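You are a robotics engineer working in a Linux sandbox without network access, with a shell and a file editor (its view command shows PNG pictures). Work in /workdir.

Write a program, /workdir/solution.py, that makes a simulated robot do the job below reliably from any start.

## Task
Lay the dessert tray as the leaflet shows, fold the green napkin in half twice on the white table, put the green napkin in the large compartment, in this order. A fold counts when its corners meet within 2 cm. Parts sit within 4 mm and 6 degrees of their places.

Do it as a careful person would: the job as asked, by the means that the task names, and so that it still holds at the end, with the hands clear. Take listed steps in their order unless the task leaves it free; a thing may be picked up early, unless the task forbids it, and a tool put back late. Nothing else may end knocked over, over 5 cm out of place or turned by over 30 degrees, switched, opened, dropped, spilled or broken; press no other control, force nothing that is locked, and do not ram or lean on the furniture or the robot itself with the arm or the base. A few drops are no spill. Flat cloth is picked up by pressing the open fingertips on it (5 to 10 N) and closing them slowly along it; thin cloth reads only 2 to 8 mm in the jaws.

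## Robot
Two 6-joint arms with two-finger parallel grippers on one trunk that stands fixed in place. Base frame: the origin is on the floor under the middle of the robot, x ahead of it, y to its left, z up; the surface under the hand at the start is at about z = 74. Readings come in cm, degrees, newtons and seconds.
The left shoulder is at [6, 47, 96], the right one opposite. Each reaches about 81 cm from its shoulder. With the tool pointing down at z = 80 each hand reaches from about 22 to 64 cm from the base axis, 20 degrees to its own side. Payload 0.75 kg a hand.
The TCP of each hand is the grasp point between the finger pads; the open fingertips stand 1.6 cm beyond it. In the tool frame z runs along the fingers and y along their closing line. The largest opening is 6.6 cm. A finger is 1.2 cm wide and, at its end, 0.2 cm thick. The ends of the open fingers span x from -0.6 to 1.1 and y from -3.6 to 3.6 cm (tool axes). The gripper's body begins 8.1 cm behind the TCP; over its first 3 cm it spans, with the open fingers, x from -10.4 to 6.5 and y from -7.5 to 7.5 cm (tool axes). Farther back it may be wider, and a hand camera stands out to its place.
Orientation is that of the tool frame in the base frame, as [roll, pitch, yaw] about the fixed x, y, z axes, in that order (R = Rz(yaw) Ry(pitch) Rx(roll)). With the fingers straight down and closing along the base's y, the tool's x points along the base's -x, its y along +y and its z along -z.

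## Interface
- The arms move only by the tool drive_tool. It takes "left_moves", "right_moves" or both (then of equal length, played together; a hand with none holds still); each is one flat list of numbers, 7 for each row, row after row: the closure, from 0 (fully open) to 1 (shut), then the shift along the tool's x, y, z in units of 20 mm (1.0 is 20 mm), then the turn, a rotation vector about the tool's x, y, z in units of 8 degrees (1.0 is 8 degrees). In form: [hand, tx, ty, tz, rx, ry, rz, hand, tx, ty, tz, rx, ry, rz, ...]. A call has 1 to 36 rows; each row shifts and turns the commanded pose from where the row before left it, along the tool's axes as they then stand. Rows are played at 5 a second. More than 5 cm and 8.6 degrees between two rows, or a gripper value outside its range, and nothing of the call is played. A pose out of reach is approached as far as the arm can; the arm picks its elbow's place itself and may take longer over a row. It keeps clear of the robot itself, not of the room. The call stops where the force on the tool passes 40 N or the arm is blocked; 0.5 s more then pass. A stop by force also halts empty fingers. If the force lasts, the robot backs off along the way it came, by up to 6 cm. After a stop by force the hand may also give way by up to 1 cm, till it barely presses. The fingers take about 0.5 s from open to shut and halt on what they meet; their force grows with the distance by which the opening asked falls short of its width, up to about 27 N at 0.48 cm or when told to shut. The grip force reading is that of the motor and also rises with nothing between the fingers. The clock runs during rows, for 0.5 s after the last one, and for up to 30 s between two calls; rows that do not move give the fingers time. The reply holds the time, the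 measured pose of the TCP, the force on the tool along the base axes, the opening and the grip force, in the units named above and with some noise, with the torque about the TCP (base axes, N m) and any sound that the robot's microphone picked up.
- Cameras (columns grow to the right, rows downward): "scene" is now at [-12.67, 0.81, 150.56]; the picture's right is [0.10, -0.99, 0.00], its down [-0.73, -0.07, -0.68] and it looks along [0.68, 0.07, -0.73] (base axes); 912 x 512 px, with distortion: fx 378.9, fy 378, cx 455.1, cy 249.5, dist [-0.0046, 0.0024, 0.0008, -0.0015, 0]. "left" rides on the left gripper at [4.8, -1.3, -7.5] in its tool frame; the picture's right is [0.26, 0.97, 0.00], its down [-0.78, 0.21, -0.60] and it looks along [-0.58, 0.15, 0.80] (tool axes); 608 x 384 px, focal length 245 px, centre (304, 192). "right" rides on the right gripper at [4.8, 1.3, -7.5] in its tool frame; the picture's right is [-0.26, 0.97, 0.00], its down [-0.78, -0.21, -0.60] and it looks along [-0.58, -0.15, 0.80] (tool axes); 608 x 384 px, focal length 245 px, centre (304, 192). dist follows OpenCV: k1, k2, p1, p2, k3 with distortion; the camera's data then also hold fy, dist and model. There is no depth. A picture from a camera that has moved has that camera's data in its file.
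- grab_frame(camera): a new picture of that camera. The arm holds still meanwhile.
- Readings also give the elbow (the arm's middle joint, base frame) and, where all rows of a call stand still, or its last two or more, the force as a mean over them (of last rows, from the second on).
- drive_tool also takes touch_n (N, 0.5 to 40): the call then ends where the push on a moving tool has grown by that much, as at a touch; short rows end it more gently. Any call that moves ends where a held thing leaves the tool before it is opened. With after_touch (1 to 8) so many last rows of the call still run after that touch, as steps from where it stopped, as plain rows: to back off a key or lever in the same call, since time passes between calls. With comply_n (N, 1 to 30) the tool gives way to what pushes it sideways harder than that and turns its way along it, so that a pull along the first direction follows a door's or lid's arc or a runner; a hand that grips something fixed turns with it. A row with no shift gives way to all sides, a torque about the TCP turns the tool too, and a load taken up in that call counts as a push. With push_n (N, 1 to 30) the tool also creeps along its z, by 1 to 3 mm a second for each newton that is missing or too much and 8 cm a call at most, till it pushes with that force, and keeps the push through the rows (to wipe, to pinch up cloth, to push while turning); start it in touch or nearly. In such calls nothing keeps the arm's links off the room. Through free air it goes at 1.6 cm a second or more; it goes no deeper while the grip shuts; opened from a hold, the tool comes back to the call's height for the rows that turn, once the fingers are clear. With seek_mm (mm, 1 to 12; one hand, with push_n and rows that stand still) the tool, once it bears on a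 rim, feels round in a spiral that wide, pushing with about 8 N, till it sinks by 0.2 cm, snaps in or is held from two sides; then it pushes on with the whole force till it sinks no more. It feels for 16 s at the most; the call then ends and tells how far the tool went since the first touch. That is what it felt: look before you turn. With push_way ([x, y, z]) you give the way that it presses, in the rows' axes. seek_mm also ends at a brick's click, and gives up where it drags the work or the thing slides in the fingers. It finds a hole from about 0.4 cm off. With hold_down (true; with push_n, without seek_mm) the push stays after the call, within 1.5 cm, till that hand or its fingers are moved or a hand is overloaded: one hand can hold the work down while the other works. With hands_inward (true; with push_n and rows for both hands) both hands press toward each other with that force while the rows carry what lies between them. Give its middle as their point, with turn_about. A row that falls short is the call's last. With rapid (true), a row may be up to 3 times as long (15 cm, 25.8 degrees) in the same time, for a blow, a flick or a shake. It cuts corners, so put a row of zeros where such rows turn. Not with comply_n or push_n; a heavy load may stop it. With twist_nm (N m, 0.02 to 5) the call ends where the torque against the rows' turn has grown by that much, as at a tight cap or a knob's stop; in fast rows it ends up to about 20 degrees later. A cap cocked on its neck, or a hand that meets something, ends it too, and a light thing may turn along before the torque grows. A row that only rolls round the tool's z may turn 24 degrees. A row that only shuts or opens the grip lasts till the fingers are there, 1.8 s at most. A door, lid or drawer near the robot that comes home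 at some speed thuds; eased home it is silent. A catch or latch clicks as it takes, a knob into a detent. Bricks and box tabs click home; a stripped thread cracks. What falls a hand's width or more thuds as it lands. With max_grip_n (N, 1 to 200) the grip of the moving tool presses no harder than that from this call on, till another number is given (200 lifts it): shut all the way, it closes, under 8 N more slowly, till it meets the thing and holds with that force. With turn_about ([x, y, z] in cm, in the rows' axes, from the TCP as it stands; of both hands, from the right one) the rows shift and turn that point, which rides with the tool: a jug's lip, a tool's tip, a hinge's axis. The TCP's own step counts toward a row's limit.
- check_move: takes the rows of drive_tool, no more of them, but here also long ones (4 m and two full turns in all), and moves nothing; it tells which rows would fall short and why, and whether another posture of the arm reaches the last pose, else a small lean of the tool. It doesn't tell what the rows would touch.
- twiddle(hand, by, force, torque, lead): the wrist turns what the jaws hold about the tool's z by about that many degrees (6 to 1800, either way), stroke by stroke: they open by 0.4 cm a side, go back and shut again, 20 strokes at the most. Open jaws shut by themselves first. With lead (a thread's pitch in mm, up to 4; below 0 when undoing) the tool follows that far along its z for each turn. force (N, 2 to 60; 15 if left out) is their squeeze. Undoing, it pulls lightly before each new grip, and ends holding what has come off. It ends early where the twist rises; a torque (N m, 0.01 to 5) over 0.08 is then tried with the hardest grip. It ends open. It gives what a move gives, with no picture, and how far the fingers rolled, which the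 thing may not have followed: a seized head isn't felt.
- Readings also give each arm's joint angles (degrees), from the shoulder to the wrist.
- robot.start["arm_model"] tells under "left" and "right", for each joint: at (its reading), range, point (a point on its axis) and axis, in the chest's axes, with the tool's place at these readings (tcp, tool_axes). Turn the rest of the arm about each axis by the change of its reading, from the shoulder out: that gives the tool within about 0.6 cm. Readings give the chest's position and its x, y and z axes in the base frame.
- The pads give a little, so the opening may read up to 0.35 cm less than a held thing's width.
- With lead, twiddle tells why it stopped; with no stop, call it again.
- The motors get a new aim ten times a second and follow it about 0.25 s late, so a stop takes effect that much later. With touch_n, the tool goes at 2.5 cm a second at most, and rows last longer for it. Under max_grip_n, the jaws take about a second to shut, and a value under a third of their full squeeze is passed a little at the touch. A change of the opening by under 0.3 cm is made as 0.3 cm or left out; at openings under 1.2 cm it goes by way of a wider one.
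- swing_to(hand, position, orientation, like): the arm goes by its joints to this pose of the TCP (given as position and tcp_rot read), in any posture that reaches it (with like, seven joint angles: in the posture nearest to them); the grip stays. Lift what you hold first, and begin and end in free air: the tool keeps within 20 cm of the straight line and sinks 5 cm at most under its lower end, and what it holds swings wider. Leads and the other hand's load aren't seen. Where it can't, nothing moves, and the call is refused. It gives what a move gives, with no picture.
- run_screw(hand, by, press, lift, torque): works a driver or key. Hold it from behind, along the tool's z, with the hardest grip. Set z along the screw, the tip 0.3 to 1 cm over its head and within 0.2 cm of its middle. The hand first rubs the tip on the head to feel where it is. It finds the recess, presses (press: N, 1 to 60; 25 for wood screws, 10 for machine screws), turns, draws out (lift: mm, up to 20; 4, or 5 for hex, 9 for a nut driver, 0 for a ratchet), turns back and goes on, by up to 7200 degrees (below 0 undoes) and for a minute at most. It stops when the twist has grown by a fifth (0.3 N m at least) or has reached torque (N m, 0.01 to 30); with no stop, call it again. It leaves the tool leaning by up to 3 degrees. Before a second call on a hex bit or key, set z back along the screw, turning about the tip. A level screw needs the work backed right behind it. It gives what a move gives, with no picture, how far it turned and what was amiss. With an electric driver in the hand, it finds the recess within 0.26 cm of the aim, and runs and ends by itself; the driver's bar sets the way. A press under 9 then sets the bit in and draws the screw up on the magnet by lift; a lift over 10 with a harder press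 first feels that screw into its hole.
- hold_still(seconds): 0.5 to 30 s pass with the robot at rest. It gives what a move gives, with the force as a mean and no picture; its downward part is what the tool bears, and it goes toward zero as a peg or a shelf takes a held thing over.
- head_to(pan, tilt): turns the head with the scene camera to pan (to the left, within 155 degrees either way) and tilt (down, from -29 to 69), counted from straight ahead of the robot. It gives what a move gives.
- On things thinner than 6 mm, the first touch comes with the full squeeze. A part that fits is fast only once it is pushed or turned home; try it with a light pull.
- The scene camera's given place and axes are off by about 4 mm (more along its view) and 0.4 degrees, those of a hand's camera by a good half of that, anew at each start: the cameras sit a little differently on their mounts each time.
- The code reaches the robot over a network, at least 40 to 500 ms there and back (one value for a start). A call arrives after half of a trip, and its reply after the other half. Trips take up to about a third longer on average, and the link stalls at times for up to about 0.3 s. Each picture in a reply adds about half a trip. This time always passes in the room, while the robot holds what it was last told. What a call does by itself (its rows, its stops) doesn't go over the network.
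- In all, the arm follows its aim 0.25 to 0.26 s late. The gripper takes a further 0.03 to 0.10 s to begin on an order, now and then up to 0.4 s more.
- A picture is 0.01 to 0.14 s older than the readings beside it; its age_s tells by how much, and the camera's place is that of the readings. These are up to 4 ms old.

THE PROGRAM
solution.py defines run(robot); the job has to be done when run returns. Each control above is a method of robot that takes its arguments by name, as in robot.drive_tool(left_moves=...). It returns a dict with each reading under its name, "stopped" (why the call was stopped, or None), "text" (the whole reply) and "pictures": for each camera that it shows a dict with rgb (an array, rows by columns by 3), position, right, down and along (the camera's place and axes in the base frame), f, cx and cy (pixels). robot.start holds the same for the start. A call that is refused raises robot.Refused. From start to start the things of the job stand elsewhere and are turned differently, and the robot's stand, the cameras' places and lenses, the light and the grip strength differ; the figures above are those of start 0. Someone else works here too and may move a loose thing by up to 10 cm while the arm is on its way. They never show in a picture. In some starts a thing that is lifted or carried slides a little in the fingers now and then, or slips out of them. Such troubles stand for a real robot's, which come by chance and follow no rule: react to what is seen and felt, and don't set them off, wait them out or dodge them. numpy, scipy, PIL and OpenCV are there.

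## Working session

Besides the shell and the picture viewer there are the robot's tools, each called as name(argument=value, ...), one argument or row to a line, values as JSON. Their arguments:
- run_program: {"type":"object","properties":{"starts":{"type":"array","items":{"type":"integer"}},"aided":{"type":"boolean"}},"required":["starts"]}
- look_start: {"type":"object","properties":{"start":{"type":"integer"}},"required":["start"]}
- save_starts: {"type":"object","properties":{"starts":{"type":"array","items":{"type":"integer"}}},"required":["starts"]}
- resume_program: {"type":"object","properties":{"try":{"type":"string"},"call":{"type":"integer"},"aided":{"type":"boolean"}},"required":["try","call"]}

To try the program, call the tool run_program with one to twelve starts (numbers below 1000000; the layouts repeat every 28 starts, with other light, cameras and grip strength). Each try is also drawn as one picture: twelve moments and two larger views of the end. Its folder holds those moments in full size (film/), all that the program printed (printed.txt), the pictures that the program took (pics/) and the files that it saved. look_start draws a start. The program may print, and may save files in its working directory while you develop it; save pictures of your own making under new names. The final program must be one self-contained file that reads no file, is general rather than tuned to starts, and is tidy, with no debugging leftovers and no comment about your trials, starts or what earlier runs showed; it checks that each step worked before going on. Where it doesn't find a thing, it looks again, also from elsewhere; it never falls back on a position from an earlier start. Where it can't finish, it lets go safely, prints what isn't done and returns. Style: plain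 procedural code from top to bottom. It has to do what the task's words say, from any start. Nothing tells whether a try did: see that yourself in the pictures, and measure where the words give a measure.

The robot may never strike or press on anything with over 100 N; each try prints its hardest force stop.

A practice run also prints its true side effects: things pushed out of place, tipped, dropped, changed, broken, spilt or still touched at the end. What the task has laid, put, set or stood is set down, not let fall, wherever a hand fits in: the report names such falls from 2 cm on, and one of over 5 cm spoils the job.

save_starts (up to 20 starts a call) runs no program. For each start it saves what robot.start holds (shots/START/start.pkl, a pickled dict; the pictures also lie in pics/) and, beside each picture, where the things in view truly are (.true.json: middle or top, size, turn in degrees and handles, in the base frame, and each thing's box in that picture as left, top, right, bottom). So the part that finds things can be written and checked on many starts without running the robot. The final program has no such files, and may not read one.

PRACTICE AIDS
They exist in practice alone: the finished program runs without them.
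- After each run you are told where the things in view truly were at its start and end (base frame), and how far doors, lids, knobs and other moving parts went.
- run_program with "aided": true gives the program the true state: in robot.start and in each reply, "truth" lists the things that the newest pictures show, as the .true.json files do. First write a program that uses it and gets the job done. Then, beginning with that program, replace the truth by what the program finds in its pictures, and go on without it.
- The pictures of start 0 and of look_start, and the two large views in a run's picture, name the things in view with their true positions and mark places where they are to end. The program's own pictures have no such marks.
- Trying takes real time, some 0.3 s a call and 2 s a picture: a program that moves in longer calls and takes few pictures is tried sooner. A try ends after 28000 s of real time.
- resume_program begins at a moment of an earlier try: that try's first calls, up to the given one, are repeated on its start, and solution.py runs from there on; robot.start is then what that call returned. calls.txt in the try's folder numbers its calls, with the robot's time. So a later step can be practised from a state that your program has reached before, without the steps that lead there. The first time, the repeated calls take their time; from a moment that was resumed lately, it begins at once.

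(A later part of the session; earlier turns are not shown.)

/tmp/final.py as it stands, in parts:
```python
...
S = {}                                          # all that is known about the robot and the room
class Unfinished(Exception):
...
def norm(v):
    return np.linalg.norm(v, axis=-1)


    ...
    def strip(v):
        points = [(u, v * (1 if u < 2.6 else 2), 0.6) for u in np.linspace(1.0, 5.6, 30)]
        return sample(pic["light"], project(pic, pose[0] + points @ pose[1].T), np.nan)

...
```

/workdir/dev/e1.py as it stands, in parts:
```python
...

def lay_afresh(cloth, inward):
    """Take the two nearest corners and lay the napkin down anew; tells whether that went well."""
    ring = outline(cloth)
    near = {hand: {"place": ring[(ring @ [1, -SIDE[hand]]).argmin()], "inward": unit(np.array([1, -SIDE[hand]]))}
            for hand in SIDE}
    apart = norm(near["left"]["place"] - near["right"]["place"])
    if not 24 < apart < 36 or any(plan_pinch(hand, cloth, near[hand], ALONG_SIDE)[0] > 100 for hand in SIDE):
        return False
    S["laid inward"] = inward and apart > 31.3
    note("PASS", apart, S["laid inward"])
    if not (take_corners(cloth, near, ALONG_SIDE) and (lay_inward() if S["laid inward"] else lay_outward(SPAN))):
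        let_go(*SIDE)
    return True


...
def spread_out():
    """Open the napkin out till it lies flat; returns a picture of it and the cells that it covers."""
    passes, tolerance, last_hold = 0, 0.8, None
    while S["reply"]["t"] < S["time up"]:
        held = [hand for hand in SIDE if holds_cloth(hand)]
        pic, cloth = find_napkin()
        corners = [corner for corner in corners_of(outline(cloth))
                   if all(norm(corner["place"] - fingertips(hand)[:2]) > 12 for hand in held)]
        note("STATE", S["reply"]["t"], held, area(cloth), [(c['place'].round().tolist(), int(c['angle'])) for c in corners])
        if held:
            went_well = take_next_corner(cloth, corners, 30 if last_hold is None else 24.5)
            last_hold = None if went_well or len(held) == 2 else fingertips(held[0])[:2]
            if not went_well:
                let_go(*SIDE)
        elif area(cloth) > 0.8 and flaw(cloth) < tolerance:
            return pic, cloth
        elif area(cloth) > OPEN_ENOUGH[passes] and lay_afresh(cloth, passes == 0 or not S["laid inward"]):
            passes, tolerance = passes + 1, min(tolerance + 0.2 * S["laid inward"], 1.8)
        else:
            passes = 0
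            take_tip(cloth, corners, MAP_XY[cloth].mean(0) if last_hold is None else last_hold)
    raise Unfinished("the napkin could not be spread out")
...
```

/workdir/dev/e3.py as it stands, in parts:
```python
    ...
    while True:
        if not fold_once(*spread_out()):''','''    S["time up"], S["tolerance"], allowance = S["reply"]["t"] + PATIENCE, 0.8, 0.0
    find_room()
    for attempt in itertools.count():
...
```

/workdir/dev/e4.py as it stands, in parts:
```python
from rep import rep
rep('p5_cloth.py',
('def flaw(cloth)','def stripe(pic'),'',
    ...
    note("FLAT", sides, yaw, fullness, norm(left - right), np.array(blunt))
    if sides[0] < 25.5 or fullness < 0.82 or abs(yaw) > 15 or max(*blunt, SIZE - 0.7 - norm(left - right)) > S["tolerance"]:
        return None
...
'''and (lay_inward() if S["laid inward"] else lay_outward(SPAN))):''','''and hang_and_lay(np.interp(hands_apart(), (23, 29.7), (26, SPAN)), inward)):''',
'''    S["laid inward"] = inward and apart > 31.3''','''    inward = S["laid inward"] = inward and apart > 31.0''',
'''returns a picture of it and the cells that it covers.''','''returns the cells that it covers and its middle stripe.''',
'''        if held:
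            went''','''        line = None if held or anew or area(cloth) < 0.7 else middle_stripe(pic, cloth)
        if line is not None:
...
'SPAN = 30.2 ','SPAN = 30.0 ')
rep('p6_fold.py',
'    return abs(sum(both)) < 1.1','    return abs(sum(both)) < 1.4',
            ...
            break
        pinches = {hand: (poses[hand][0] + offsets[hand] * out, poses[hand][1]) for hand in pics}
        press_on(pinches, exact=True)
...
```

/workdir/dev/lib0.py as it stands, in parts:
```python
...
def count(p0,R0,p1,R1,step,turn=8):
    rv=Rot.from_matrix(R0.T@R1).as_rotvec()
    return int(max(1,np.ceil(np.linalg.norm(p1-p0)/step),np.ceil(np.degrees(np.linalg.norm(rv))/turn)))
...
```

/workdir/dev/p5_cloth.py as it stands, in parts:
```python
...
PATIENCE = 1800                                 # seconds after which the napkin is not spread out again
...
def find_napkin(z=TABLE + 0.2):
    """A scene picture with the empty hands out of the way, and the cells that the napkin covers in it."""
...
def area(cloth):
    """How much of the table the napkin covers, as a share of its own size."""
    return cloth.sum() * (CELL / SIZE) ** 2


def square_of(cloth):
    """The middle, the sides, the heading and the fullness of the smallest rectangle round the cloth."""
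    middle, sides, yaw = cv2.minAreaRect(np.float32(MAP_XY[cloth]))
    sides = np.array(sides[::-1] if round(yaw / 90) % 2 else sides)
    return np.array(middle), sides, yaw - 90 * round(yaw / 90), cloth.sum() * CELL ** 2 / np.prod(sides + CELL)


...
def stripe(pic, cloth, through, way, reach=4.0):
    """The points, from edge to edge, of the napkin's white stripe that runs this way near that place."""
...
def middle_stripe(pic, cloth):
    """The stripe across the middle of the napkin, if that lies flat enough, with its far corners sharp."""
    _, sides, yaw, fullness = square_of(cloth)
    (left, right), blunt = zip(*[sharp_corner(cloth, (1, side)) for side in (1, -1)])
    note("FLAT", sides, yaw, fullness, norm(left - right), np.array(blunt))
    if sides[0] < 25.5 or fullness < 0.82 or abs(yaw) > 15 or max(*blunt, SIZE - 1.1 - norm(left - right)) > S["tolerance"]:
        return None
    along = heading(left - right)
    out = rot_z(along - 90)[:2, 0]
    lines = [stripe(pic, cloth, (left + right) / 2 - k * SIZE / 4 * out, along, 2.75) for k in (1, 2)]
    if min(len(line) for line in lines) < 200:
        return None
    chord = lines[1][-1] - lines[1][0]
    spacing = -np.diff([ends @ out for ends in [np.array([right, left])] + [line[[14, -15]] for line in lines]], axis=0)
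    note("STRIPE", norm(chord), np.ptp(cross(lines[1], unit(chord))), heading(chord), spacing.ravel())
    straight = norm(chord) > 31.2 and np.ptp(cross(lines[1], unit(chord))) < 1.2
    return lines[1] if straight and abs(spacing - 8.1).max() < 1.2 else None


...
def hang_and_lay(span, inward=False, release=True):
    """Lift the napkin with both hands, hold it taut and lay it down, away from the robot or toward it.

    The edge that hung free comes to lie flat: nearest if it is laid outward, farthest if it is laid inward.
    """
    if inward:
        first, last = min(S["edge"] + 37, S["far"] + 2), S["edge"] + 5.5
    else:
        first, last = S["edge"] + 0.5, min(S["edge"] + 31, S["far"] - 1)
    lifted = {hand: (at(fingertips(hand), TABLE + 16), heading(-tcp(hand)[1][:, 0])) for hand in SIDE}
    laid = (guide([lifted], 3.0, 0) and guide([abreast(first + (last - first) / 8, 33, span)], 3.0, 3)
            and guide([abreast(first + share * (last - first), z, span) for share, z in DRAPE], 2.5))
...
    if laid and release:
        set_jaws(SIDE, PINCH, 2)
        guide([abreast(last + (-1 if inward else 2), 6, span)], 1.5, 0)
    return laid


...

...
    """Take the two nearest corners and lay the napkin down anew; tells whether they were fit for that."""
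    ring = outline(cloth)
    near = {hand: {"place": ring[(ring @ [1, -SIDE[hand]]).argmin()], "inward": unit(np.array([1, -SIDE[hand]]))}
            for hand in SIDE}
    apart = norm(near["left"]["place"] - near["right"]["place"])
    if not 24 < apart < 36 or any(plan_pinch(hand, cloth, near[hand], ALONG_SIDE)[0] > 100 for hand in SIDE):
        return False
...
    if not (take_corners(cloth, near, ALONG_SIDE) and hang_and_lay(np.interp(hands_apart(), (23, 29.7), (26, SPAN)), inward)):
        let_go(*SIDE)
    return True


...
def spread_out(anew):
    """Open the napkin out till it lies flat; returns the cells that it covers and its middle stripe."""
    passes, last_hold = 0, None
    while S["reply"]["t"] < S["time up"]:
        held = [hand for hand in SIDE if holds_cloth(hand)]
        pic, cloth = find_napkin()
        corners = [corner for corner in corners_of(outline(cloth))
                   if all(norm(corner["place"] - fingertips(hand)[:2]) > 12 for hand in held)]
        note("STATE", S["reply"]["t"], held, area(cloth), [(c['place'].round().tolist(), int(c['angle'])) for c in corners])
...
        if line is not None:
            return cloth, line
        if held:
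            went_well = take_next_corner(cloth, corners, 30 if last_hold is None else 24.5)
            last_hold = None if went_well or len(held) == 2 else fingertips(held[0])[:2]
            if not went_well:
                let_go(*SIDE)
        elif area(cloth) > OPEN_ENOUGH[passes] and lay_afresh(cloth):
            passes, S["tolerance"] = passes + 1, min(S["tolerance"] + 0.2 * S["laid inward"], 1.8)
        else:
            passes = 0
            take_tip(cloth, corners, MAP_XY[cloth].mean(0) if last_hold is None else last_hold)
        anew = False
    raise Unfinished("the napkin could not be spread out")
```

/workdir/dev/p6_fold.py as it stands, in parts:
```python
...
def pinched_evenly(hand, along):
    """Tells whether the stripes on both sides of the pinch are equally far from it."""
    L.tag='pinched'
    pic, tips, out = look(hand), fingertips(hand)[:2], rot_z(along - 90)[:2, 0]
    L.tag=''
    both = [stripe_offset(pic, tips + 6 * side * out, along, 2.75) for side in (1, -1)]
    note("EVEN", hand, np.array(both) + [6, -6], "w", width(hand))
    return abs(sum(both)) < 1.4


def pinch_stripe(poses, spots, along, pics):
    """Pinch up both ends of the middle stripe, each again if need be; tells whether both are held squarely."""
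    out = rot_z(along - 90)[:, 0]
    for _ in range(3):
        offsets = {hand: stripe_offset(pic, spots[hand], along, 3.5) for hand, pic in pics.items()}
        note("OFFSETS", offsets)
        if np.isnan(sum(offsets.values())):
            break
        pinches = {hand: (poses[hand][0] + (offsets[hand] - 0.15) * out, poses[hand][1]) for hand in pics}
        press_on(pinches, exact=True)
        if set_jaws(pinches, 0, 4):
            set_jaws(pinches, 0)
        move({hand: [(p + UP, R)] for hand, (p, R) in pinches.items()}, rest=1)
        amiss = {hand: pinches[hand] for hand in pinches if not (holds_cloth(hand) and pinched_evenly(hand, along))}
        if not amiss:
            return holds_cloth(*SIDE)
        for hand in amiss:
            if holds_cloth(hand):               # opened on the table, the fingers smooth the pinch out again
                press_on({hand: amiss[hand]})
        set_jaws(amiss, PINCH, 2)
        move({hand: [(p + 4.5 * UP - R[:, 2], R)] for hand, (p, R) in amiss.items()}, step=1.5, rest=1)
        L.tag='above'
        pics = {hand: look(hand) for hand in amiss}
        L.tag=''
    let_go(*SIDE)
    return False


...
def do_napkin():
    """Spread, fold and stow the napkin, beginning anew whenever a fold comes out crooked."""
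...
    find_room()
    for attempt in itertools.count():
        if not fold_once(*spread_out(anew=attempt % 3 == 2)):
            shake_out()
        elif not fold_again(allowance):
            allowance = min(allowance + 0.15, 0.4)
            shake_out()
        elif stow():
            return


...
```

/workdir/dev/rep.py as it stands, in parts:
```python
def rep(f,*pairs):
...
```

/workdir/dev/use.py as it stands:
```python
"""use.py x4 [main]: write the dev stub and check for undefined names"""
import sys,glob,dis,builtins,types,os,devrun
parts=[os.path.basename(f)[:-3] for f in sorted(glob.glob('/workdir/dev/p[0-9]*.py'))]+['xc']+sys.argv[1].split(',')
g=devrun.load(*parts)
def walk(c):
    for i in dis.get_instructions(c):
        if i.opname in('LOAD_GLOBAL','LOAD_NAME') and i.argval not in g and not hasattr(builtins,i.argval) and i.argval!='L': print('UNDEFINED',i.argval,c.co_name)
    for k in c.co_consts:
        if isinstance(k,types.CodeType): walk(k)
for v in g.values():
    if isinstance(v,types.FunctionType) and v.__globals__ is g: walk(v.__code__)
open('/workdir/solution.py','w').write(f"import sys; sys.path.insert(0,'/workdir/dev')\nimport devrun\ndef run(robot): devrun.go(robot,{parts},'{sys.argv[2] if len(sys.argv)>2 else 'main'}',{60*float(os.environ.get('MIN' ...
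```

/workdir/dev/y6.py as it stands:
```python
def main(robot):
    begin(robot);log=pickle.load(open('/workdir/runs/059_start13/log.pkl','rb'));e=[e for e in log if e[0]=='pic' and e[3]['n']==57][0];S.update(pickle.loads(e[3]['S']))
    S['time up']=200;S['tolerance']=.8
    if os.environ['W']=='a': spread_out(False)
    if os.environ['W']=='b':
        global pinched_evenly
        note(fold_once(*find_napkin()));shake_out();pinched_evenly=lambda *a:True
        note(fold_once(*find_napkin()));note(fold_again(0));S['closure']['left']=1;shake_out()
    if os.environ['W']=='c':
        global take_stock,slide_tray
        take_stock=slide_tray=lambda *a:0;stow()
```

```bash
cd /workdir/dev; cat > e5.py <<'E'
from rep import rep
rep('p5_cloth.py','SIZE - 0.7 - norm(left - right)','SIZE - 1.1 - norm(left - right)',
'''    inward = S["laid inward"] = inward and apart > 31.0''','''    inward = apart > 31.0 and not S["laid inward"]''',
'note("PASS", apart, S["laid inward"])','note("PASS", apart, inward)',
'def lay_afresh(cloth, inward):','def lay_afresh(cloth):',
'lay the napkin down anew; tells whether that went well.','lay the napkin down anew; tells whether they were fit for that.',
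'lay_afresh(cloth, passes == 0 or not S["laid inward"])','lay_afresh(cloth)',
'''    if laid and release:''','''    S["laid inward"] = laid and inward
    if laid and release:''',
'line = None if held or anew or area(cloth) < 0.7 else middle_stripe(pic, cloth)','line = middle_stripe(pic, cloth) if S["laid inward"] and not anew and area(cloth) > 0.7 else None')
rep('p6_fold.py','offsets[hand] * out, poses','(offsets[hand] - 0.15) * out, poses',
'''    S["time up"], S["tolerance"], allowance = S["reply"]["t"] + PATIENCE, 0.8, 0.0
''','''    S.update({"time up": S["reply"]["t"] + PATIENCE, "tolerance": 0.8, "laid inward": False})
    allowance = 0.0
''')
E
python e5.py; cat > build.py <<'E'
"""build.py [out]: the self-contained program"""
import ast,sys,glob,re,dis,builtins,types
src='\n\n'.join(open(f).read().rstrip('\n')+'\n' for f in sorted(glob.glob('/workdir/dev/p[0-9]_*.py')))
def dev(n):
    if isinstance(n,ast.Expr):
        v=n.value.elt if isinstance(n.value,ast.ListComp) else n.value
        return isinstance(v,ast.Call) and getattr(v.func,'id','') in('note','snapshot','ck')
    return isinstance(n,ast.Assign) and ast.unparse(n.targets[0])=='L.tag'
lines=src.split('\n');drop=set()
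for n in ast.walk(ast.parse(src)):
    if dev(n):
        assert not lines[n.lineno-1][:n.col_offset].strip() and not lines[n.end_lineno-1][n.end_col_offset:].strip(),lines[n.lineno-1]
        drop|=set(range(n.lineno-1,n.end_lineno))
src='\n'.join(l for k,l in enumerate(lines) if k not in drop)
g={};exec(compile(src,'solution.py','exec'),g);used=set()
def walk(c):
    for i in dis.get_instructions(c):
        if i.opname in('LOAD_GLOBAL','LOAD_NAME'):
            used.add(i.argval)
            if i.argval not in g and not hasattr(builtins,i.argval): print('UNDEFINED',i.argval,c.co_name)
    for k in c.co_consts:
        if isinstance(k,types.CodeType): walk(k)
walk(compile(src,'s','exec'));print('unused',[k for k in g if k not in used and not k.startswith('__')])
open(sys.argv[1] if len(sys.argv)>1 else '/workdir/solution.py','w').write(src);print(src.count('\n'),'lines, longest',max(map(len,src.split('\n'))))
E
python build.py /tmp/final.py; sed -i "s/S\['time up'\]=200;/S['time up']=200;S['laid inward']=False;/; s/fold_once(\*find_napkin())/fold_once(*ff())/g" y6.py; cat >> y6.py <<'E'
def ff():
    pic,cloth=find_napkin();return cloth,stripe(pic,cloth,square_of(cloth)[0],90,2.75)
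E
python use.py y6; W=a python mock.py 13 059_start13 57 69 79 94 108 149 149| cut -c1-100 | grep -v -E 'press|differ' | tail -12; W=b python mock.py 13 059_start13 149 149 182 186 189 191| cut -c1-100 | grep -v -E 'press|differ|shade'; cat y1.py; MIN=62 python use.py y1 run
```

```text
unused ['run']
2245 lines, longest 148
ok ['p1_arm', 'p2_see', 'p3_parts', 'p4_lay', 'p5_cloth', 'p6_fold', 'xc', 'y6']
Traceback (most recent call last):
  File "/workdir/dev/devrun.py", line 35, in go
    try: g[main](L)
         ~~~~~~~^^^
  File "y6.py", line 4, in main
    if os.environ['W']=='a': spread_out(False)
                             ~~~~~~~~~~^^^^^^^
  File "p5_cloth.py", line 379, in spread_out
    raise Unfinished("the napkin could not be spread out")
Unfinished: the napkin could not be spread out
real 4

2 FOLD [45.63  8.87] 28.88 90.03 60 -6.0 [True, True]
5 BORDER [0.6 0.6] [ 1. -1.]
5 OFFSETS {'left': np.float64(-0.012391177397304429), 'right': np.float64(-1.0315692193637234e-15)}
18 EVEN left [ 8.66 -8.75] w 0.2
19 EVEN right [ 7.85 -8.75] w 0.2
25 ## strip t 56.8 open 0.2 R [7.3 6.3 0. ] L [12.3 15.  -0.7] [1 0 2 3]
26 STRIP [14.5  15.   15.25] [8.6 8.2 8.7 8.3 8.8 8.9 8.8 8.5 8.7 8.6 8.5 8.2 8.4 8.3 8.2]
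26 True
33 FOLD [42.14 11.49] 28.27 88.29 60 -6.0 [True, True]
36 False
40 GOAL [55.27 -2.71] [[51.9, 21.0], [44.6, 14.7], [37.7, 24.3], [50.0, 39.3]]
45 SWUNG [-0.5  1. ] miss [2.06 2.26] peep 0.0 [[51.9, 21.0], [44.6, 14.7], [37.7, 24.3], [50.0, 39.
50 SWUNG [-0.5  2.5] miss [2.06 2.26] peep 0.0 [[51.9, 21.0], [44.6, 14.7], [37.7, 24.3], [50.0, 39.
55 SWUNG [-0.5  4. ] miss [2.06 2.26] peep 0.0 [[51.9, 21.0], [44.6, 14.7], [37.7, 24.3], [50.0, 39.
56 ## square t 180.8 open 0.2 gap 25.23 K [46.  24.8 75. ] [[5.9, -3.8, -0.9], [-1.4, -10.1, -0.9], 
56 False
real 3

def main(robot):
    if START==4:
        from_log(robot,'012_start4');take_stock([]);home=S['tray'];result()
        S["berth"] = tray_for_napkin(home)
        unturned = tray_pose(from_tray(COMPARTMENT, S["berth"]), home[2])
        slide_tray(unturned);slide_tray(S["berth"], 3.0);snapshot('laid');slide_tray(unturned, 8.0);slide_tray(home, 3.5);snapshot('laid')
        for n in PARTS: note(n,still_sits(n))
        result()
    else:
        restore(robot);S['berth']=S['tray'];note(tray_for_napkin(S['tray']));find_room()
        note(fold_once(*spread_out()));fold_again();note(stow())
ok ['p1_arm', 'p2_see', 'p3_parts', 'p4_lay', 'p5_cloth', 'p6_fold', 'xc', 'y1']
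```

```bash
cd /workdir/dev; sed -i 's/    return abs(sum(both)) < 1.4/    return abs(sum(both)) < 1.4 and abs(both[0]) < 2/' p6_fold.py; MIN=62 python use.py y5 run; cat ../solution.py
```

```text
ok ['p1_arm', 'p2_see', 'p3_parts', 'p4_lay', 'p5_cloth', 'p6_fold', 'xc', 'y5']
import sys; sys.path.insert(0,'/workdir/dev')
import devrun
def run(robot): devrun.go(robot,['p1_arm', 'p2_see', 'p3_parts', 'p4_lay', 'p5_cloth', 'p6_fold', 'xc', 'y5'],'run',3720.0)
```

run_program(
  starts=[1,6,7,8,14,16,18,20,21,22,24,26],
  aided=true,
)

```text
start 1: the program ran to its end; ended at 1207 s after 652 calls; force stops 0; side effects: dt napkin is still touched; picture: runs/062_start1/film.png
truly, at the start (base frame, cm): dessert tray middle [54.5, -40.3, 75.0], turned 4.0 degrees; mousse glass middle [51.1, -5.0, 77.2], turned -89.0 degrees; cherry middle [60.9, -10.7, 75.0], turned 129.0 degrees; cream jug middle [31.9, -22.9, 76.5], turned 148.0 degrees; jug lid middle [48.4, 2.0, 75.3], turned 92.0 degrees; macaron middle [53.7, -15.2, 75.0], turned -113.0 degrees; small spoon middle [35.6, -2.1, 74.5], turned 55.0 degrees; green napkin middle [51.2, 21.5, 76.4], its own corners [[55.5, 23.3, 74.1], [53.9, 12.5, 74.4], [50.0, 14.1, 75.7], [47.4, 35.1, 74.1]], 22% lying open; white table top [62.5, 0.0, 74.0], turned -90.0 degrees; large compartment top [54.0, -33.1, 74.5], turned 4.0 degrees
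truly, at the end (base frame, cm): dessert tray middle [54.6, -40.3, 75.0], turned 4.0 degrees; mousse glass middle [48.3, -49.4, 77.8], turned -24.0 degrees; cherry middle [48.2, -49.3, 81.1], turned 28.0 degrees; cream jug middle [55.8, -48.8, 77.1], turned 5.0 degrees; jug lid middle [55.7, -48.7, 80.1], turned 77.0 degrees; macaron middle [62.5, -48.3, 75.6], turned -138.0 degrees; small spoon middle [55.4, -55.2, 75.1], turned 5.0 degrees; green napkin middle [35.2, 7.5, 103.2], its own corners [[31.1, 6.0, 98.5], [33.4, -7.6, 101.0], [33.6, 23.2, 101.0], [37.0, 18.3, 90.7]], 20% lying open; white table top [62.5, 0.0, 74.0], turned -90.0 degrees; large compartment top [54.0, -33.0, 74.5], turned 4.0 degrees
or('dev time limit')
                                 ^^^^^^^^^^^^^^^^^^^^^^^^^^^^^^^^^^^^
TimeoutError: dev time limit

start 6: the program ran to its end; ended at 1213 s after 657 calls; force stops 0; side effects: dt napkin is still touched; picture: runs/062_start6/film.png
truly, at the start (base frame, cm): dessert tray middle [50.7, -35.6, 75.0], turned -100.0 degrees; mousse glass middle [58.9, 8.8, 77.2], turned -160.0 degrees; cherry middle [56.7, 1.5, 75.0], turned 116.0 degrees; cream jug middle [31.9, -1.3, 76.5], turned -102.0 degrees; jug lid middle [48.8, -8.3, 75.3], turned -92.0 degrees; macaron middle [49.8, -0.2, 75.0], turned 168.0 degrees; small spoon middle [39.4, -12.9, 74.5], turned -128.0 degrees; green napkin middle [43.1, 23.7, 76.1], its own corners [[50.0, 22.5, 74.1], [47.7, 14.8, 74.1], [39.5, 20.2, 74.1], [45.8, 36.1, 74.1]], 19% lying open; white table top [57.5, 5.0, 74.0], turned -90.0 degrees; large compartment top [57.9, -36.8, 74.5], turned -100.0 degrees; dessert tray leaflet middle [75.3, 13.2, 87.3], turned -93.0 degrees
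truly, at the end (base frame, cm): dessert tray middle [48.3, -35.3, 75.0], turned -98.0 degrees; mousse glass middle [40.8, -27.1, 77.8], turned 146.0 degrees; cherry middle [40.8, -27.1, 81.1], turned 123.0 degrees; cream jug middle [39.8, -34.7, 77.1], turned -97.0 degrees; jug lid middle [39.8, -34.7, 80.1], turned -8.0 degrees; macaron middle [38.7, -41.2, 75.6], turned -125.0 degrees; small spoon middle [33.3, -33.2, 75.1], turned -100.0 degrees; green napkin middle [53.7, 9.6, 75.1], its own corners [[38.7, 6.9, 74.1], [54.3, -9.5, 76.5], [42.0, 11.4, 74.1], [57.8, 26.5, 74.3]], 38% lying open; white table top [57.5, 5.0, 74.0], turned -90.0 degrees; large compartment top [55.5, -36.4, 74.5], turned -98.0 degrees; dessert tray leaflet middle [75.3, 13.2, 87.3], turned -93.0 degrees
or('dev time limit')
                                 ^^^^^^^^^^^^^^^^^^^^^^^^^^^^^^^^^^^^
TimeoutError: dev time limit

start 7: the program ran to its end; ended at 1223 s after 734 calls; force stops 0; side effects: dt napkin is still touched; picture: runs/062_start7/film.png
truly, at the start (base frame, cm): dessert tray middle [51.2, -25.5, 75.0], turned -88.0 degrees; mousse glass middle [50.6, 7.5, 77.2], turned 64.0 degrees; cherry middle [52.6, 14.3, 75.0], turned 97.0 degrees; cream jug middle [61.4, 8.3, 76.5], turned -174.0 degrees; jug lid middle [63.9, -8.5, 75.3], turned -52.0 degrees; macaron middle [59.6, 1.9, 75.0], turned 95.0 degrees; small spoon middle [36.7, 11.4, 74.5], turned -82.0 degrees; green napkin middle [56.0, 28.9, 76.4], its own corners [[60.4, 26.1, 74.1], [52.6, 19.7, 74.3], [48.7, 28.0, 74.1], [64.1, 41.6, 74.1]], 22% lying open; white table top [62.5, 10.0, 74.0], turned -90.0 degrees; large compartment top [58.5, -25.3, 74.5], turned -88.0 degrees
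truly, at the end (base frame, cm): dessert tray middle [50.2, -28.8, 75.0], turned -90.0 degrees; mousse glass middle [41.7, -21.9, 77.8], turned 20.0 degrees; cherry middle [41.7, -21.8, 81.1], turned 20.0 degrees; cream jug middle [41.7, -29.4, 77.1], turned -90.0 degrees; jug lid middle [41.8, -29.4, 80.1], turned 158.0 degrees; macaron middle [41.8, -36.1, 75.6], turned 51.0 degrees; small spoon middle [35.1, -28.7, 75.1], turned -90.0 degrees; green napkin middle [43.6, 14.7, 75.5], its own corners [[38.0, -5.1, 74.3], [41.8, 17.5, 74.7], [48.2, 32.1, 74.1], [42.3, 10.5, 74.1]], 29% lying open; white table top [62.5, 10.0, 74.0], turned -90.0 degrees; dessert tray leaflet middle [80.8, 10.9, 87.3], turned -85.0 degrees
or('dev time limit')
                                 ^^^^^^^^^^^^^^^^^^^^^^^^^^^^^^^^^^^^
TimeoutError: dev time limit

start 8: the program ran to its end; ended at 1159 s after 609 calls; force stops 0; side effects: none; picture: runs/062_start8/film.png
truly, at the start (base frame, cm): dessert tray middle [54.0, -35.0, 75.0], turned -80.0 degrees; mousse glass middle [49.8, 5.7, 77.2], turned 108.0 degrees; cherry middle [57.3, -0.3, 75.0], turned -28.0 degrees; cream jug middle [30.3, -11.6, 76.5], turned -153.0 degrees; jug lid middle [45.6, -7.4, 75.3], turned 36.0 degrees; macaron middle [53.6, -7.3, 75.0], turned -10.0 degrees; small spoon middle [32.6, 2.1, 74.5], turned 67.0 degrees; green napkin middle [53.2, 22.6, 76.3], its own corners [[57.7, 21.4, 74.0], [53.4, 13.6, 74.1], [46.7, 21.0, 74.1], [54.0, 35.7, 74.1]], 19% lying open; white table top [57.5, 5.0, 74.0], turned -90.0 degrees; large compartment top [61.1, -33.7, 74.5], turned -80.0 degrees
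truly, at the end (base frame, cm): dessert tray middle [51.5, -35.1, 75.0], turned -81.0 degrees; mousse glass middle [42.0, -29.5, 77.8], turned -32.0 degrees; cherry middle [41.9, -29.3, 81.1], turned 41.0 degrees; cream jug middle [43.1, -36.8, 77.1], turned -81.0 degrees; jug lid middle [43.1, -36.7, 80.1], turned -90.0 degrees; macaron middle [44.3, -43.6, 75.6], turned 28.0 degrees; small spoon middle [36.7, -37.2, 75.1], turned -80.0 degrees; green napkin middle [42.0, 4.6, 74.3], its own corners [[52.4, 6.1, 74.6], [51.4, 7.7, 74.5], [52.8, 8.1, 74.1], [53.1, 7.9, 74.9]], 27% lying open; white table top [57.5, 5.0, 74.0], turned -90.0 degrees; large compartment top [58.7, -34.0, 74.5], turned -81.0 degrees
or('dev time limit')
                                 ^^^^^^^^^^^^^^^^^^^^^^^^^^^^^^^^^^^^
TimeoutError: dev time limit

start 14: the program ran to its end; ended at 1004 s after 507 calls; force stops 0; side effects: dt napkin is still touched; picture: runs/062_start14/film.png
truly, at the start (base frame, cm): dessert tray middle [51.4, -42.1, 75.0], turned -86.0 degrees; mousse glass middle [32.4, -0.6, 77.2], turned -88.0 degrees; cherry middle [58.6, -15.2, 75.0], turned 168.0 degrees; cream jug middle [31.0, -18.1, 76.5], turned 54.0 degrees; jug lid middle [52.0, -16.7, 75.3], turned 85.0 degrees; macaron middle [44.4, -21.3, 75.0], turned 118.0 degrees; small spoon middle [43.5, -10.8, 74.5], turned -65.0 degrees; green napkin middle [52.7, 17.6, 76.6], its own corners [[57.5, 15.9, 74.1], [51.7, 8.2, 74.4], [49.0, 14.5, 74.1], [56.6, 31.5, 74.1]], 21% lying open; white table top [57.5, -5.0, 74.0], turned -90.0 degrees; large compartment top [58.6, -41.5, 74.5], turned -86.0 degrees
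truly, at the end (base frame, cm): dessert tray middle [51.4, -42.1, 75.0], turned -85.0 degrees; mousse glass middle [42.2, -35.8, 77.8], turned 7.0 degrees; cherry middle [42.2, -36.0, 81.1], turned -98.0 degrees; cream jug middle [43.0, -43.4, 77.1], turned -86.0 degrees; jug lid middle [43.0, -43.4, 80.1], turned -94.0 degrees; macaron middle [43.6, -50.1, 75.6], turned -111.0 degrees; small spoon middle [36.6, -43.4, 75.1], turned -85.0 degrees; green napkin middle [56.1, 7.5, 75.9], its own corners [[47.3, -8.1, 75.9], [47.2, 8.7, 75.3], [51.3, 26.0, 74.3], [50.2, 4.6, 74.6]], 24% lying open; white table top [57.5, -5.0, 74.0], turned -90.0 degrees; dessert tray leaflet middle [76.0, 1.8, 87.3], turned -79.0 degrees
or('dev time limit')
                                 ^^^^^^^^^^^^^^^^^^^^^^^^^^^^^^^^^^^^
TimeoutError: dev time limit

start 16: the program ran to its end; ended at 965 s after 483 calls; force stops 1, the hardest at 40 N; side effects: none; picture: runs/062_start16/film.png
truly, at the start (base frame, cm): dessert tray middle [45.5, -36.1, 75.0], turned -91.0 degrees; mousse glass middle [51.2, -9.8, 77.2], turned 4.0 degrees; cherry middle [40.1, -3.0, 75.0], turned 59.0 degrees; cream jug middle [48.1, 1.9, 76.5], turned -87.0 degrees; jug lid middle [51.0, -17.2, 75.3], turned -140.0 degrees; macaron middle [31.5, 1.6, 75.0], turned 26.0 degrees; small spoon middle [38.6, -19.1, 74.5], turned -2.0 degrees; green napkin middle [48.1, 20.7, 76.5], its own corners [[52.3, 21.1, 74.1], [50.6, 10.7, 75.7], [42.8, 15.0, 74.1], [50.2, 34.0, 74.1]], 22% lying open; white table top [52.5, 0.0, 74.0], turned -90.0 degrees; large compartment top [52.8, -36.3, 74.5], turned -91.0 degrees; dessert tray leaflet middle [72.3, -0.5, 87.3], turned -94.0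 degrees
truly, at the end (base frame, cm): dessert tray middle [45.5, -36.1, 75.0], turned -91.0 degrees; mousse glass middle [37.3, -28.7, 77.8], turned -117.0 degrees; cherry middle [37.2, -28.8, 81.1], turned -106.0 degrees; cream jug middle [37.0, -36.3, 77.1], turned -88.0 degrees; jug lid middle [37.0, -36.3, 80.1], turned 55.0 degrees; macaron middle [36.7, -43.3, 75.6], turned 70.0 degrees; small spoon middle [30.4, -35.5, 75.1], turned -93.0 degrees; green napkin middle [52.2, -35.4, 74.9], its own corners [[46.5, -26.5, 74.7], [46.3, -26.6, 74.7], [45.6, -25.7, 74.8], [46.5, -27.4, 76.0]], 27% lying open; white table top [52.5, 0.0, 74.0], turned -90.0 degrees; large compartment top [52.8, -36.2, 74.5], turned -91.0 degrees

start 18: the program ran to its end; ended at 478 s after 272 calls; force stops 0; side effects: none; picture: runs/062_start18/film.png
truly, at the start (base frame, cm): dessert tray middle [48.3, -28.4, 75.0], turned -180.0 degrees; mousse glass middle [40.9, 3.5, 77.2], turned -118.0 degrees; cherry middle [50.7, 15.2, 75.0], turned 176.0 degrees; cream jug middle [38.7, -5.9, 76.5], turned 93.0 degrees; jug lid middle [54.6, -4.5, 75.3], turned 133.0 degrees; macaron middle [38.1, 11.5, 75.0], turned -24.0 degrees; small spoon middle [29.3, 3.7, 74.5], turned 179.0 degrees; green napkin middle [45.1, 33.4, 76.8], its own corners [[49.6, 34.7, 74.1], [45.3, 26.1, 74.1], [41.5, 27.6, 75.8], [47.8, 47.8, 74.1]], 20% lying open; white table top [52.5, 10.0, 74.0], turned -90.0 degrees; large compartment top [48.3, -35.6, 74.5], turned -180.0 degrees; dessert tray leaflet middle [72.1, 20.6, 87.3], turned -82.0 degrees
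truly, at the end (base frame, cm): dessert tray middle [48.3, -28.4, 75.0], turned -180.0 degrees; mousse glass middle [55.1, -19.8, 77.8], turned 167.0 degrees; cherry middle [55.0, -19.9, 81.1], turned 88.0 degrees; cream jug middle [44.4, -17.4, 77.5], turned 133.0 degrees; jug lid middle [54.6, -4.5, 75.3], turned 133.0 degrees; macaron middle [38.1, 11.5, 75.0], turned -24.0 degrees; small spoon middle [29.3, 3.7, 74.5], turned 179.0 degrees; green napkin middle [45.1, 33.4, 76.8], its own corners [[49.6, 34.7, 74.1], [45.3, 26.1, 74.1], [41.5, 27.6, 75.8], [47.8, 47.8, 74.1]], 20% lying open; white table top [52.5, 10.0, 74.0], turned -90.0 degrees; large compartment top [48.3, -35.6, 74.5], turned -180.0 degrees
truly, parts that move: light switch rocker turns from -7 (shut) to 7 (open) degrees: 7 at the start, 7 to 7 on the way, 7 at the end

start 20: the program ran to its end; ended at 1107 s after 593 calls; force stops 1, the hardest at 40 N; side effects: dt napkin is still touched; picture: runs/062_start20/film.png
truly, at the start (base frame, cm): dessert tray middle [49.3, -33.7, 75.0], turned -91.0 degrees; mousse glass middle [36.3, 9.3, 77.2], turned -101.0 degrees; cherry middle [47.9, -12.1, 75.0], turned 8.0 degrees; cream jug middle [36.9, 18.0, 76.5], turned -42.0 degrees; jug lid middle [53.4, -3.2, 75.3], turned -116.0 degrees; macaron middle [30.7, -5.1, 75.0], turned 49.0 degrees; small spoon middle [47.5, 6.9, 74.5], turned 169.0 degrees; green napkin middle [47.2, 29.5, 76.5], its own corners [[53.1, 28.2, 74.1], [47.9, 20.2, 75.1], [40.7, 29.3, 74.1], [53.2, 40.5, 74.1]], 20% lying open; white table top [52.5, 10.0, 74.0], turned -90.0 degrees; large compartment top [56.6, -33.8, 74.5], turned -91.0 degrees; dessert tray leaflet middle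 [73.6, 15.6, 87.3], turned -86.0 degrees
truly, at the end (base frame, cm): dessert tray middle [49.2, -33.6, 75.0], turned -91.0 degrees; mousse glass middle [40.9, -26.5, 77.8], turned -26.0 degrees; cherry middle [40.8, -26.5, 81.1], turned 143.0 degrees; cream jug middle [40.6, -34.0, 77.1], turned -91.0 degrees; jug lid middle [40.6, -34.1, 80.1], turned 139.0 degrees; macaron middle [40.6, -40.8, 75.6], turned -177.0 degrees; small spoon middle [34.2, -33.0, 75.1], turned -91.0 degrees; green napkin middle [32.8, 9.3, 81.9], its own corners [[29.6, -7.0, 84.5], [30.0, 24.1, 81.8], [40.9, 26.9, 74.1], [41.1, -4.0, 75.4]], 42% lying open; white table top [52.5, 10.0, 74.0], turned -90.0 degrees; large compartment top [56.4, -33.8, 74.5], turned -91.0 degrees; dessert tray leaflet middle [73.6, 15.6, 87.3], turned -86.0 degrees
truly, parts that move: light switch rocker turns from -7 (shut) to 7 (open) degrees: 7 at the start, 7 to 7 on the way, 7 at the end
or('dev time limit')
                                 ^^^^^^^^^^^^^^^^^^^^^^^^^^^^^^^^^^^^
TimeoutError: dev time limit

start 21: the program ran to its end; ended at 1133 s after 517 calls; force stops 2, the hardest at 50 N; side effects: dt napkin is still touched; picture: runs/062_start21/film.png
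truly, at the start (base frame, cm): dessert tray middle [48.5, -42.2, 75.0], turned -101.0 degrees; mousse glass middle [41.7, -20.4, 77.2], turned -137.0 degrees; cherry middle [49.8, -15.4, 75.0], turned -80.0 degrees; cream jug middle [49.9, -22.6, 76.5], turned -73.0 degrees; jug lid middle [27.5, -4.9, 75.3], turned 83.0 degrees; macaron middle [63.3, -21.0, 75.0], turned -24.0 degrees; small spoon middle [34.2, 2.9, 74.5], turned 84.0 degrees; green napkin middle [52.4, 15.4, 76.1], its own corners [[60.3, 13.3, 74.4], [53.7, 4.2, 74.1], [46.5, 13.5, 75.0], [54.8, 29.3, 74.1]], 27% lying open; white table top [57.5, -5.0, 74.0], turned -90.0 degrees; large compartment top [55.6, -43.6, 74.5], turned -101.0 degrees; dessert tray leaflet middle [68.1, 6.3, 87.3], turned -87.0 degrees
truly, at the end (base frame, cm): dessert tray middle [44.2, -41.3, 75.0], turned -99.0 degrees; mousse glass middle [37.0, -33.0, 77.8], turned 76.0 degrees; cherry middle [36.8, -33.0, 81.1], turned 46.0 degrees; cream jug middle [35.7, -40.4, 77.1], turned -101.0 degrees; jug lid middle [35.7, -40.4, 80.1], turned 138.0 degrees; macaron middle [34.6, -47.1, 75.6], turned 28.0 degrees; small spoon middle [29.2, -38.9, 75.1], turned -99.0 degrees; green napkin middle [33.5, 0.0, 99.6], its own corners [[36.5, 1.6, 78.6], [35.9, 0.4, 94.0], [35.5, 2.9, 113.9], [29.4, -5.4, 92.4]], 7% lying open; large compartment top [51.4, -42.5, 74.5], turned -99.0 degrees
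or('dev time limit')
                                 ^^^^^^^^^^^^^^^^^^^^^^^^^^^^^^^^^^^^
TimeoutError: dev time limit

start 22: the program ran to its end; ended at 1075 s after 565 calls; force stops 0; side effects: none; picture: runs/062_start22/film.png
truly, at the start (base frame, cm): dessert tray middle [52.1, -37.4, 75.0], turned -98.0 degrees; mousse glass middle [43.5, -7.6, 77.2], turned -62.0 degrees; cherry middle [53.8, -2.2, 75.0], turned -83.0 degrees; cream jug middle [60.4, -17.8, 76.5], turned -42.0 degrees; jug lid middle [60.3, -6.6, 75.3], turned -166.0 degrees; macaron middle [38.5, -19.3, 75.0], turned -153.0 degrees; small spoon middle [48.4, -17.0, 74.5], turned -20.0 degrees; green napkin middle [47.2, 17.4, 76.2], its own corners [[51.4, 16.2, 74.1], [50.3, 7.3, 75.3], [40.5, 14.9, 74.6], [48.1, 29.2, 74.1]], 19% lying open; white table top [62.5, 0.0, 74.0], turned -90.0 degrees; large compartment top [59.2, -38.5, 74.5], turned -98.0 degrees
truly, at the end (base frame, cm): dessert tray middle [52.1, -37.4, 75.0], turned -98.0 degrees; mousse glass middle [44.8, -29.3, 77.8], turned -177.0 degrees; cherry middle [44.8, -29.3, 81.1], turned -63.0 degrees; cream jug middle [43.6, -36.8, 77.1], turned -97.0 degrees; jug lid middle [43.7, -36.9, 80.1], turned -86.0 degrees; macaron middle [42.6, -43.7, 75.6], turned 153.0 degrees; small spoon middle [37.2, -35.5, 75.1], turned -100.0 degrees; green napkin middle [59.8, -38.3, 74.9], its own corners [[54.1, -28.8, 75.1], [53.7, -30.4, 75.0], [54.0, -28.4, 75.1], [53.8, -28.7, 74.9]], 26% lying open; white table top [62.5, 0.0, 74.0], turned -90.0 degrees; large compartment top [59.3, -38.5, 74.5], turned -98.0 degrees

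start 24: the program ran to its end; ended at 1128 s after 605 calls; force stops 0; side effects: dt napkin is still touched; picture: runs/062_start24/film.png
truly, at the start (base frame, cm): dessert tray middle [54.7, -26.5, 75.0], turned -94.0 degrees; mousse glass middle [53.6, 3.3, 77.2], turned 37.0 degrees; cherry middle [31.3, -0.6, 75.0], turned -30.0 degrees; cream jug middle [38.3, -1.7, 76.5], turned 131.0 degrees; jug lid middle [51.9, -5.3, 75.3], turned 178.0 degrees; macaron middle [58.9, -5.4, 75.0], turned -76.0 degrees; small spoon middle [25.4, 8.6, 74.5], turned 67.0 degrees; green napkin middle [38.7, 25.0, 76.1], its own corners [[46.1, 24.2, 74.1], [41.4, 15.1, 74.4], [33.0, 21.4, 74.1], [41.9, 37.8, 74.1]], 23% lying open; white table top [52.5, 10.0, 74.0], turned -90.0 degrees; large compartment top [62.0, -27.0, 74.5], turned -94.0 degrees; dessert tray leaflet middle [74.1, 10.0, 87.3], turned -90.0 degrees
truly, at the end (base frame, cm): dessert tray middle [48.9, -27.3, 75.0], turned -89.0 degrees; mousse glass middle [40.4, -20.4, 77.8], turned 22.0 degrees; cherry middle [40.2, -20.4, 81.1], turned 4.0 degrees; cream jug middle [40.5, -28.0, 77.1], turned -91.0 degrees; jug lid middle [40.4, -28.0, 80.1], turned 133.0 degrees; macaron middle [40.4, -34.9, 75.6], turned -31.0 degrees; small spoon middle [33.9, -27.5, 75.1], turned -89.0 degrees; green napkin middle [53.5, 7.6, 74.8], its own corners [[53.3, -7.0, 74.1], [46.7, 5.7, 75.1], [51.2, 22.4, 75.5], [47.8, 9.0, 74.9]], 31% lying open; white table top [52.5, 10.0, 74.0], turned -90.0 degrees; large compartment top [56.2, -27.2, 74.5], turned -89.0 degrees; dessert tray leaflet middle [74.1, 10.0, 87.3], turned -90.0 degrees
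truly, parts that move: light switch rocker turns from -7 (shut) to 7 (open) degrees: 7 at the start, 7 to 7 on the way, 7 at the end
or('dev time limit')
                                 ^^^^^^^^^^^^^^^^^^^^^^^^^^^^^^^^^^^^
TimeoutError: dev time limit

start 26: the program ran to its end; ended at 1111 s after 663 calls; force stops 0; side effects: dt napkin is still touched; picture: runs/062_start26/film.png
truly, at the start (base frame, cm): dessert tray middle [48.6, -42.6, 75.0], turned -80.0 degrees; mousse glass middle [56.0, -7.5, 77.2], turned -101.0 degrees; cherry middle [62.3, -14.8, 75.0], turned 30.0 degrees; cream jug middle [43.5, -22.3, 76.5], turned 82.0 degrees; jug lid middle [53.3, -18.3, 75.3], turned 59.0 degrees; macaron middle [42.9, -4.4, 75.0], turned 15.0 degrees; small spoon middle [33.9, -18.5, 74.5], turned -46.0 degrees; green napkin middle [55.7, 11.9, 76.1], its own corners [[59.4, 10.2, 74.1], [57.4, 2.2, 75.5], [53.6, 8.5, 76.5], [56.0, 24.5, 74.1]], 19% lying open; white table top [57.5, -5.0, 74.0], turned -90.0 degrees; large compartment top [55.7, -41.4, 74.5], turned -80.0 degrees
truly, at the end (base frame, cm): dessert tray middle [48.6, -42.6, 75.0], turned -80.0 degrees; mousse glass middle [39.1, -37.1, 77.8], turned 103.0 degrees; cherry middle [39.0, -37.1, 81.1], turned 119.0 degrees; cream jug middle [40.4, -44.6, 77.1], turned -80.0 degrees; jug lid middle [40.4, -44.6, 80.1], turned -82.0 degrees; macaron middle [41.4, -51.3, 75.6], turned 69.0 degrees; small spoon middle [33.9, -45.0, 75.1], turned -81.0 degrees; green napkin middle [43.2, 3.4, 74.5], its own corners [[50.0, -5.1, 74.1], [51.4, -3.9, 74.8], [51.1, -5.3, 74.6], [51.2, -2.3, 74.8]], 26% lying open; white table top [57.5, -5.0, 74.0], turned -90.0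 degrees; large compartment top [55.7, -41.4, 74.5], turned -80.0 degrees; dessert tray leaflet middle [78.4, 3.0, 87.3], turned -89.0 degrees
or('dev time limit')
                                 ^^^^^^^^^^^^^^^^^^^^^^^^^^^^^^^^^^^^
TimeoutError: dev time limit
```

```bash
cd /workdir; ls runs | tail -15; ls dev; wc -l dev/p*.py
```

```text
061_start3
061_start5
061_start7
062_start1
062_start14
062_start16
062_start18
062_start20
062_start21
062_start22
062_start24
062_start26
062_start6
062_start7
062_start8
__pycache__
a.png
b.png
bak
build.py
c.png
cal
cal.pkl
cal6.pkl
cal7.pkl
ck
cl.py
cv.py
devrun.py
e.py
e1.py
e2.py
e3.py
e4.py
e5.py
fit0.py
fit1.py
fit2.py
fit3.py
fit4.py
fit5.py
fit6.py
fr.py
gv.py
last.py
lay28.py
lg.py
lg2.py
lib0.py
m0.png
m1.png
m2.png
m3.png
mk_sits.py
mock.py
mont.py
mv.py
off.py
old5a.txt
old5b.txt
p1_arm.py
p2_see.py
p3_parts.py
p4_lay.py
p5_cloth.py
p6_fold.py
pv.py
q1.py
q2.py
q3.py
q4.py
q5.py
q6.py
q7.py
queue.txt
rep.py
res.sh
sh.py
sits.pkl
sr.py
st.py
sv.py
sv2.py
t1.py
t10.py
t11.py
t12.py
t13.py
t14.py
t15.py
t16.py
t17.py
t18.py
t19.py
t2.py
t20.py
t21.py
t22.py
t23.py
t24.py
t25.py
t26.py
t3.py
t4.py
t5.py
t6.py
t7.py
t8.py
t9.py
top.py
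tr.py
truth.py
use.py
util.py
v.py
wb.pkl
wb0.py
wb1.py
wb2.py
wb3.py
x1.py
x10.py
x11.py
x12.py
x13.py
x14.py
x15.py
x16.py
x17.py
x2.py
x3.py
x4.py
x5.py
x6.py
x7.py
x8.py
x9.py
xc.py
y1.py
y2.py
y3.py
y4.py
y5.py
y6.py
zj.py
zm.py
   267 dev/p1_arm.py
   263 dev/p2_see.py
   341 dev/p3_parts.py
   613 dev/p4_lay.py
   379 dev/p5_cloth.py
   432 dev/p6_fold.py
    13 dev/pv.py
  2308 total
```

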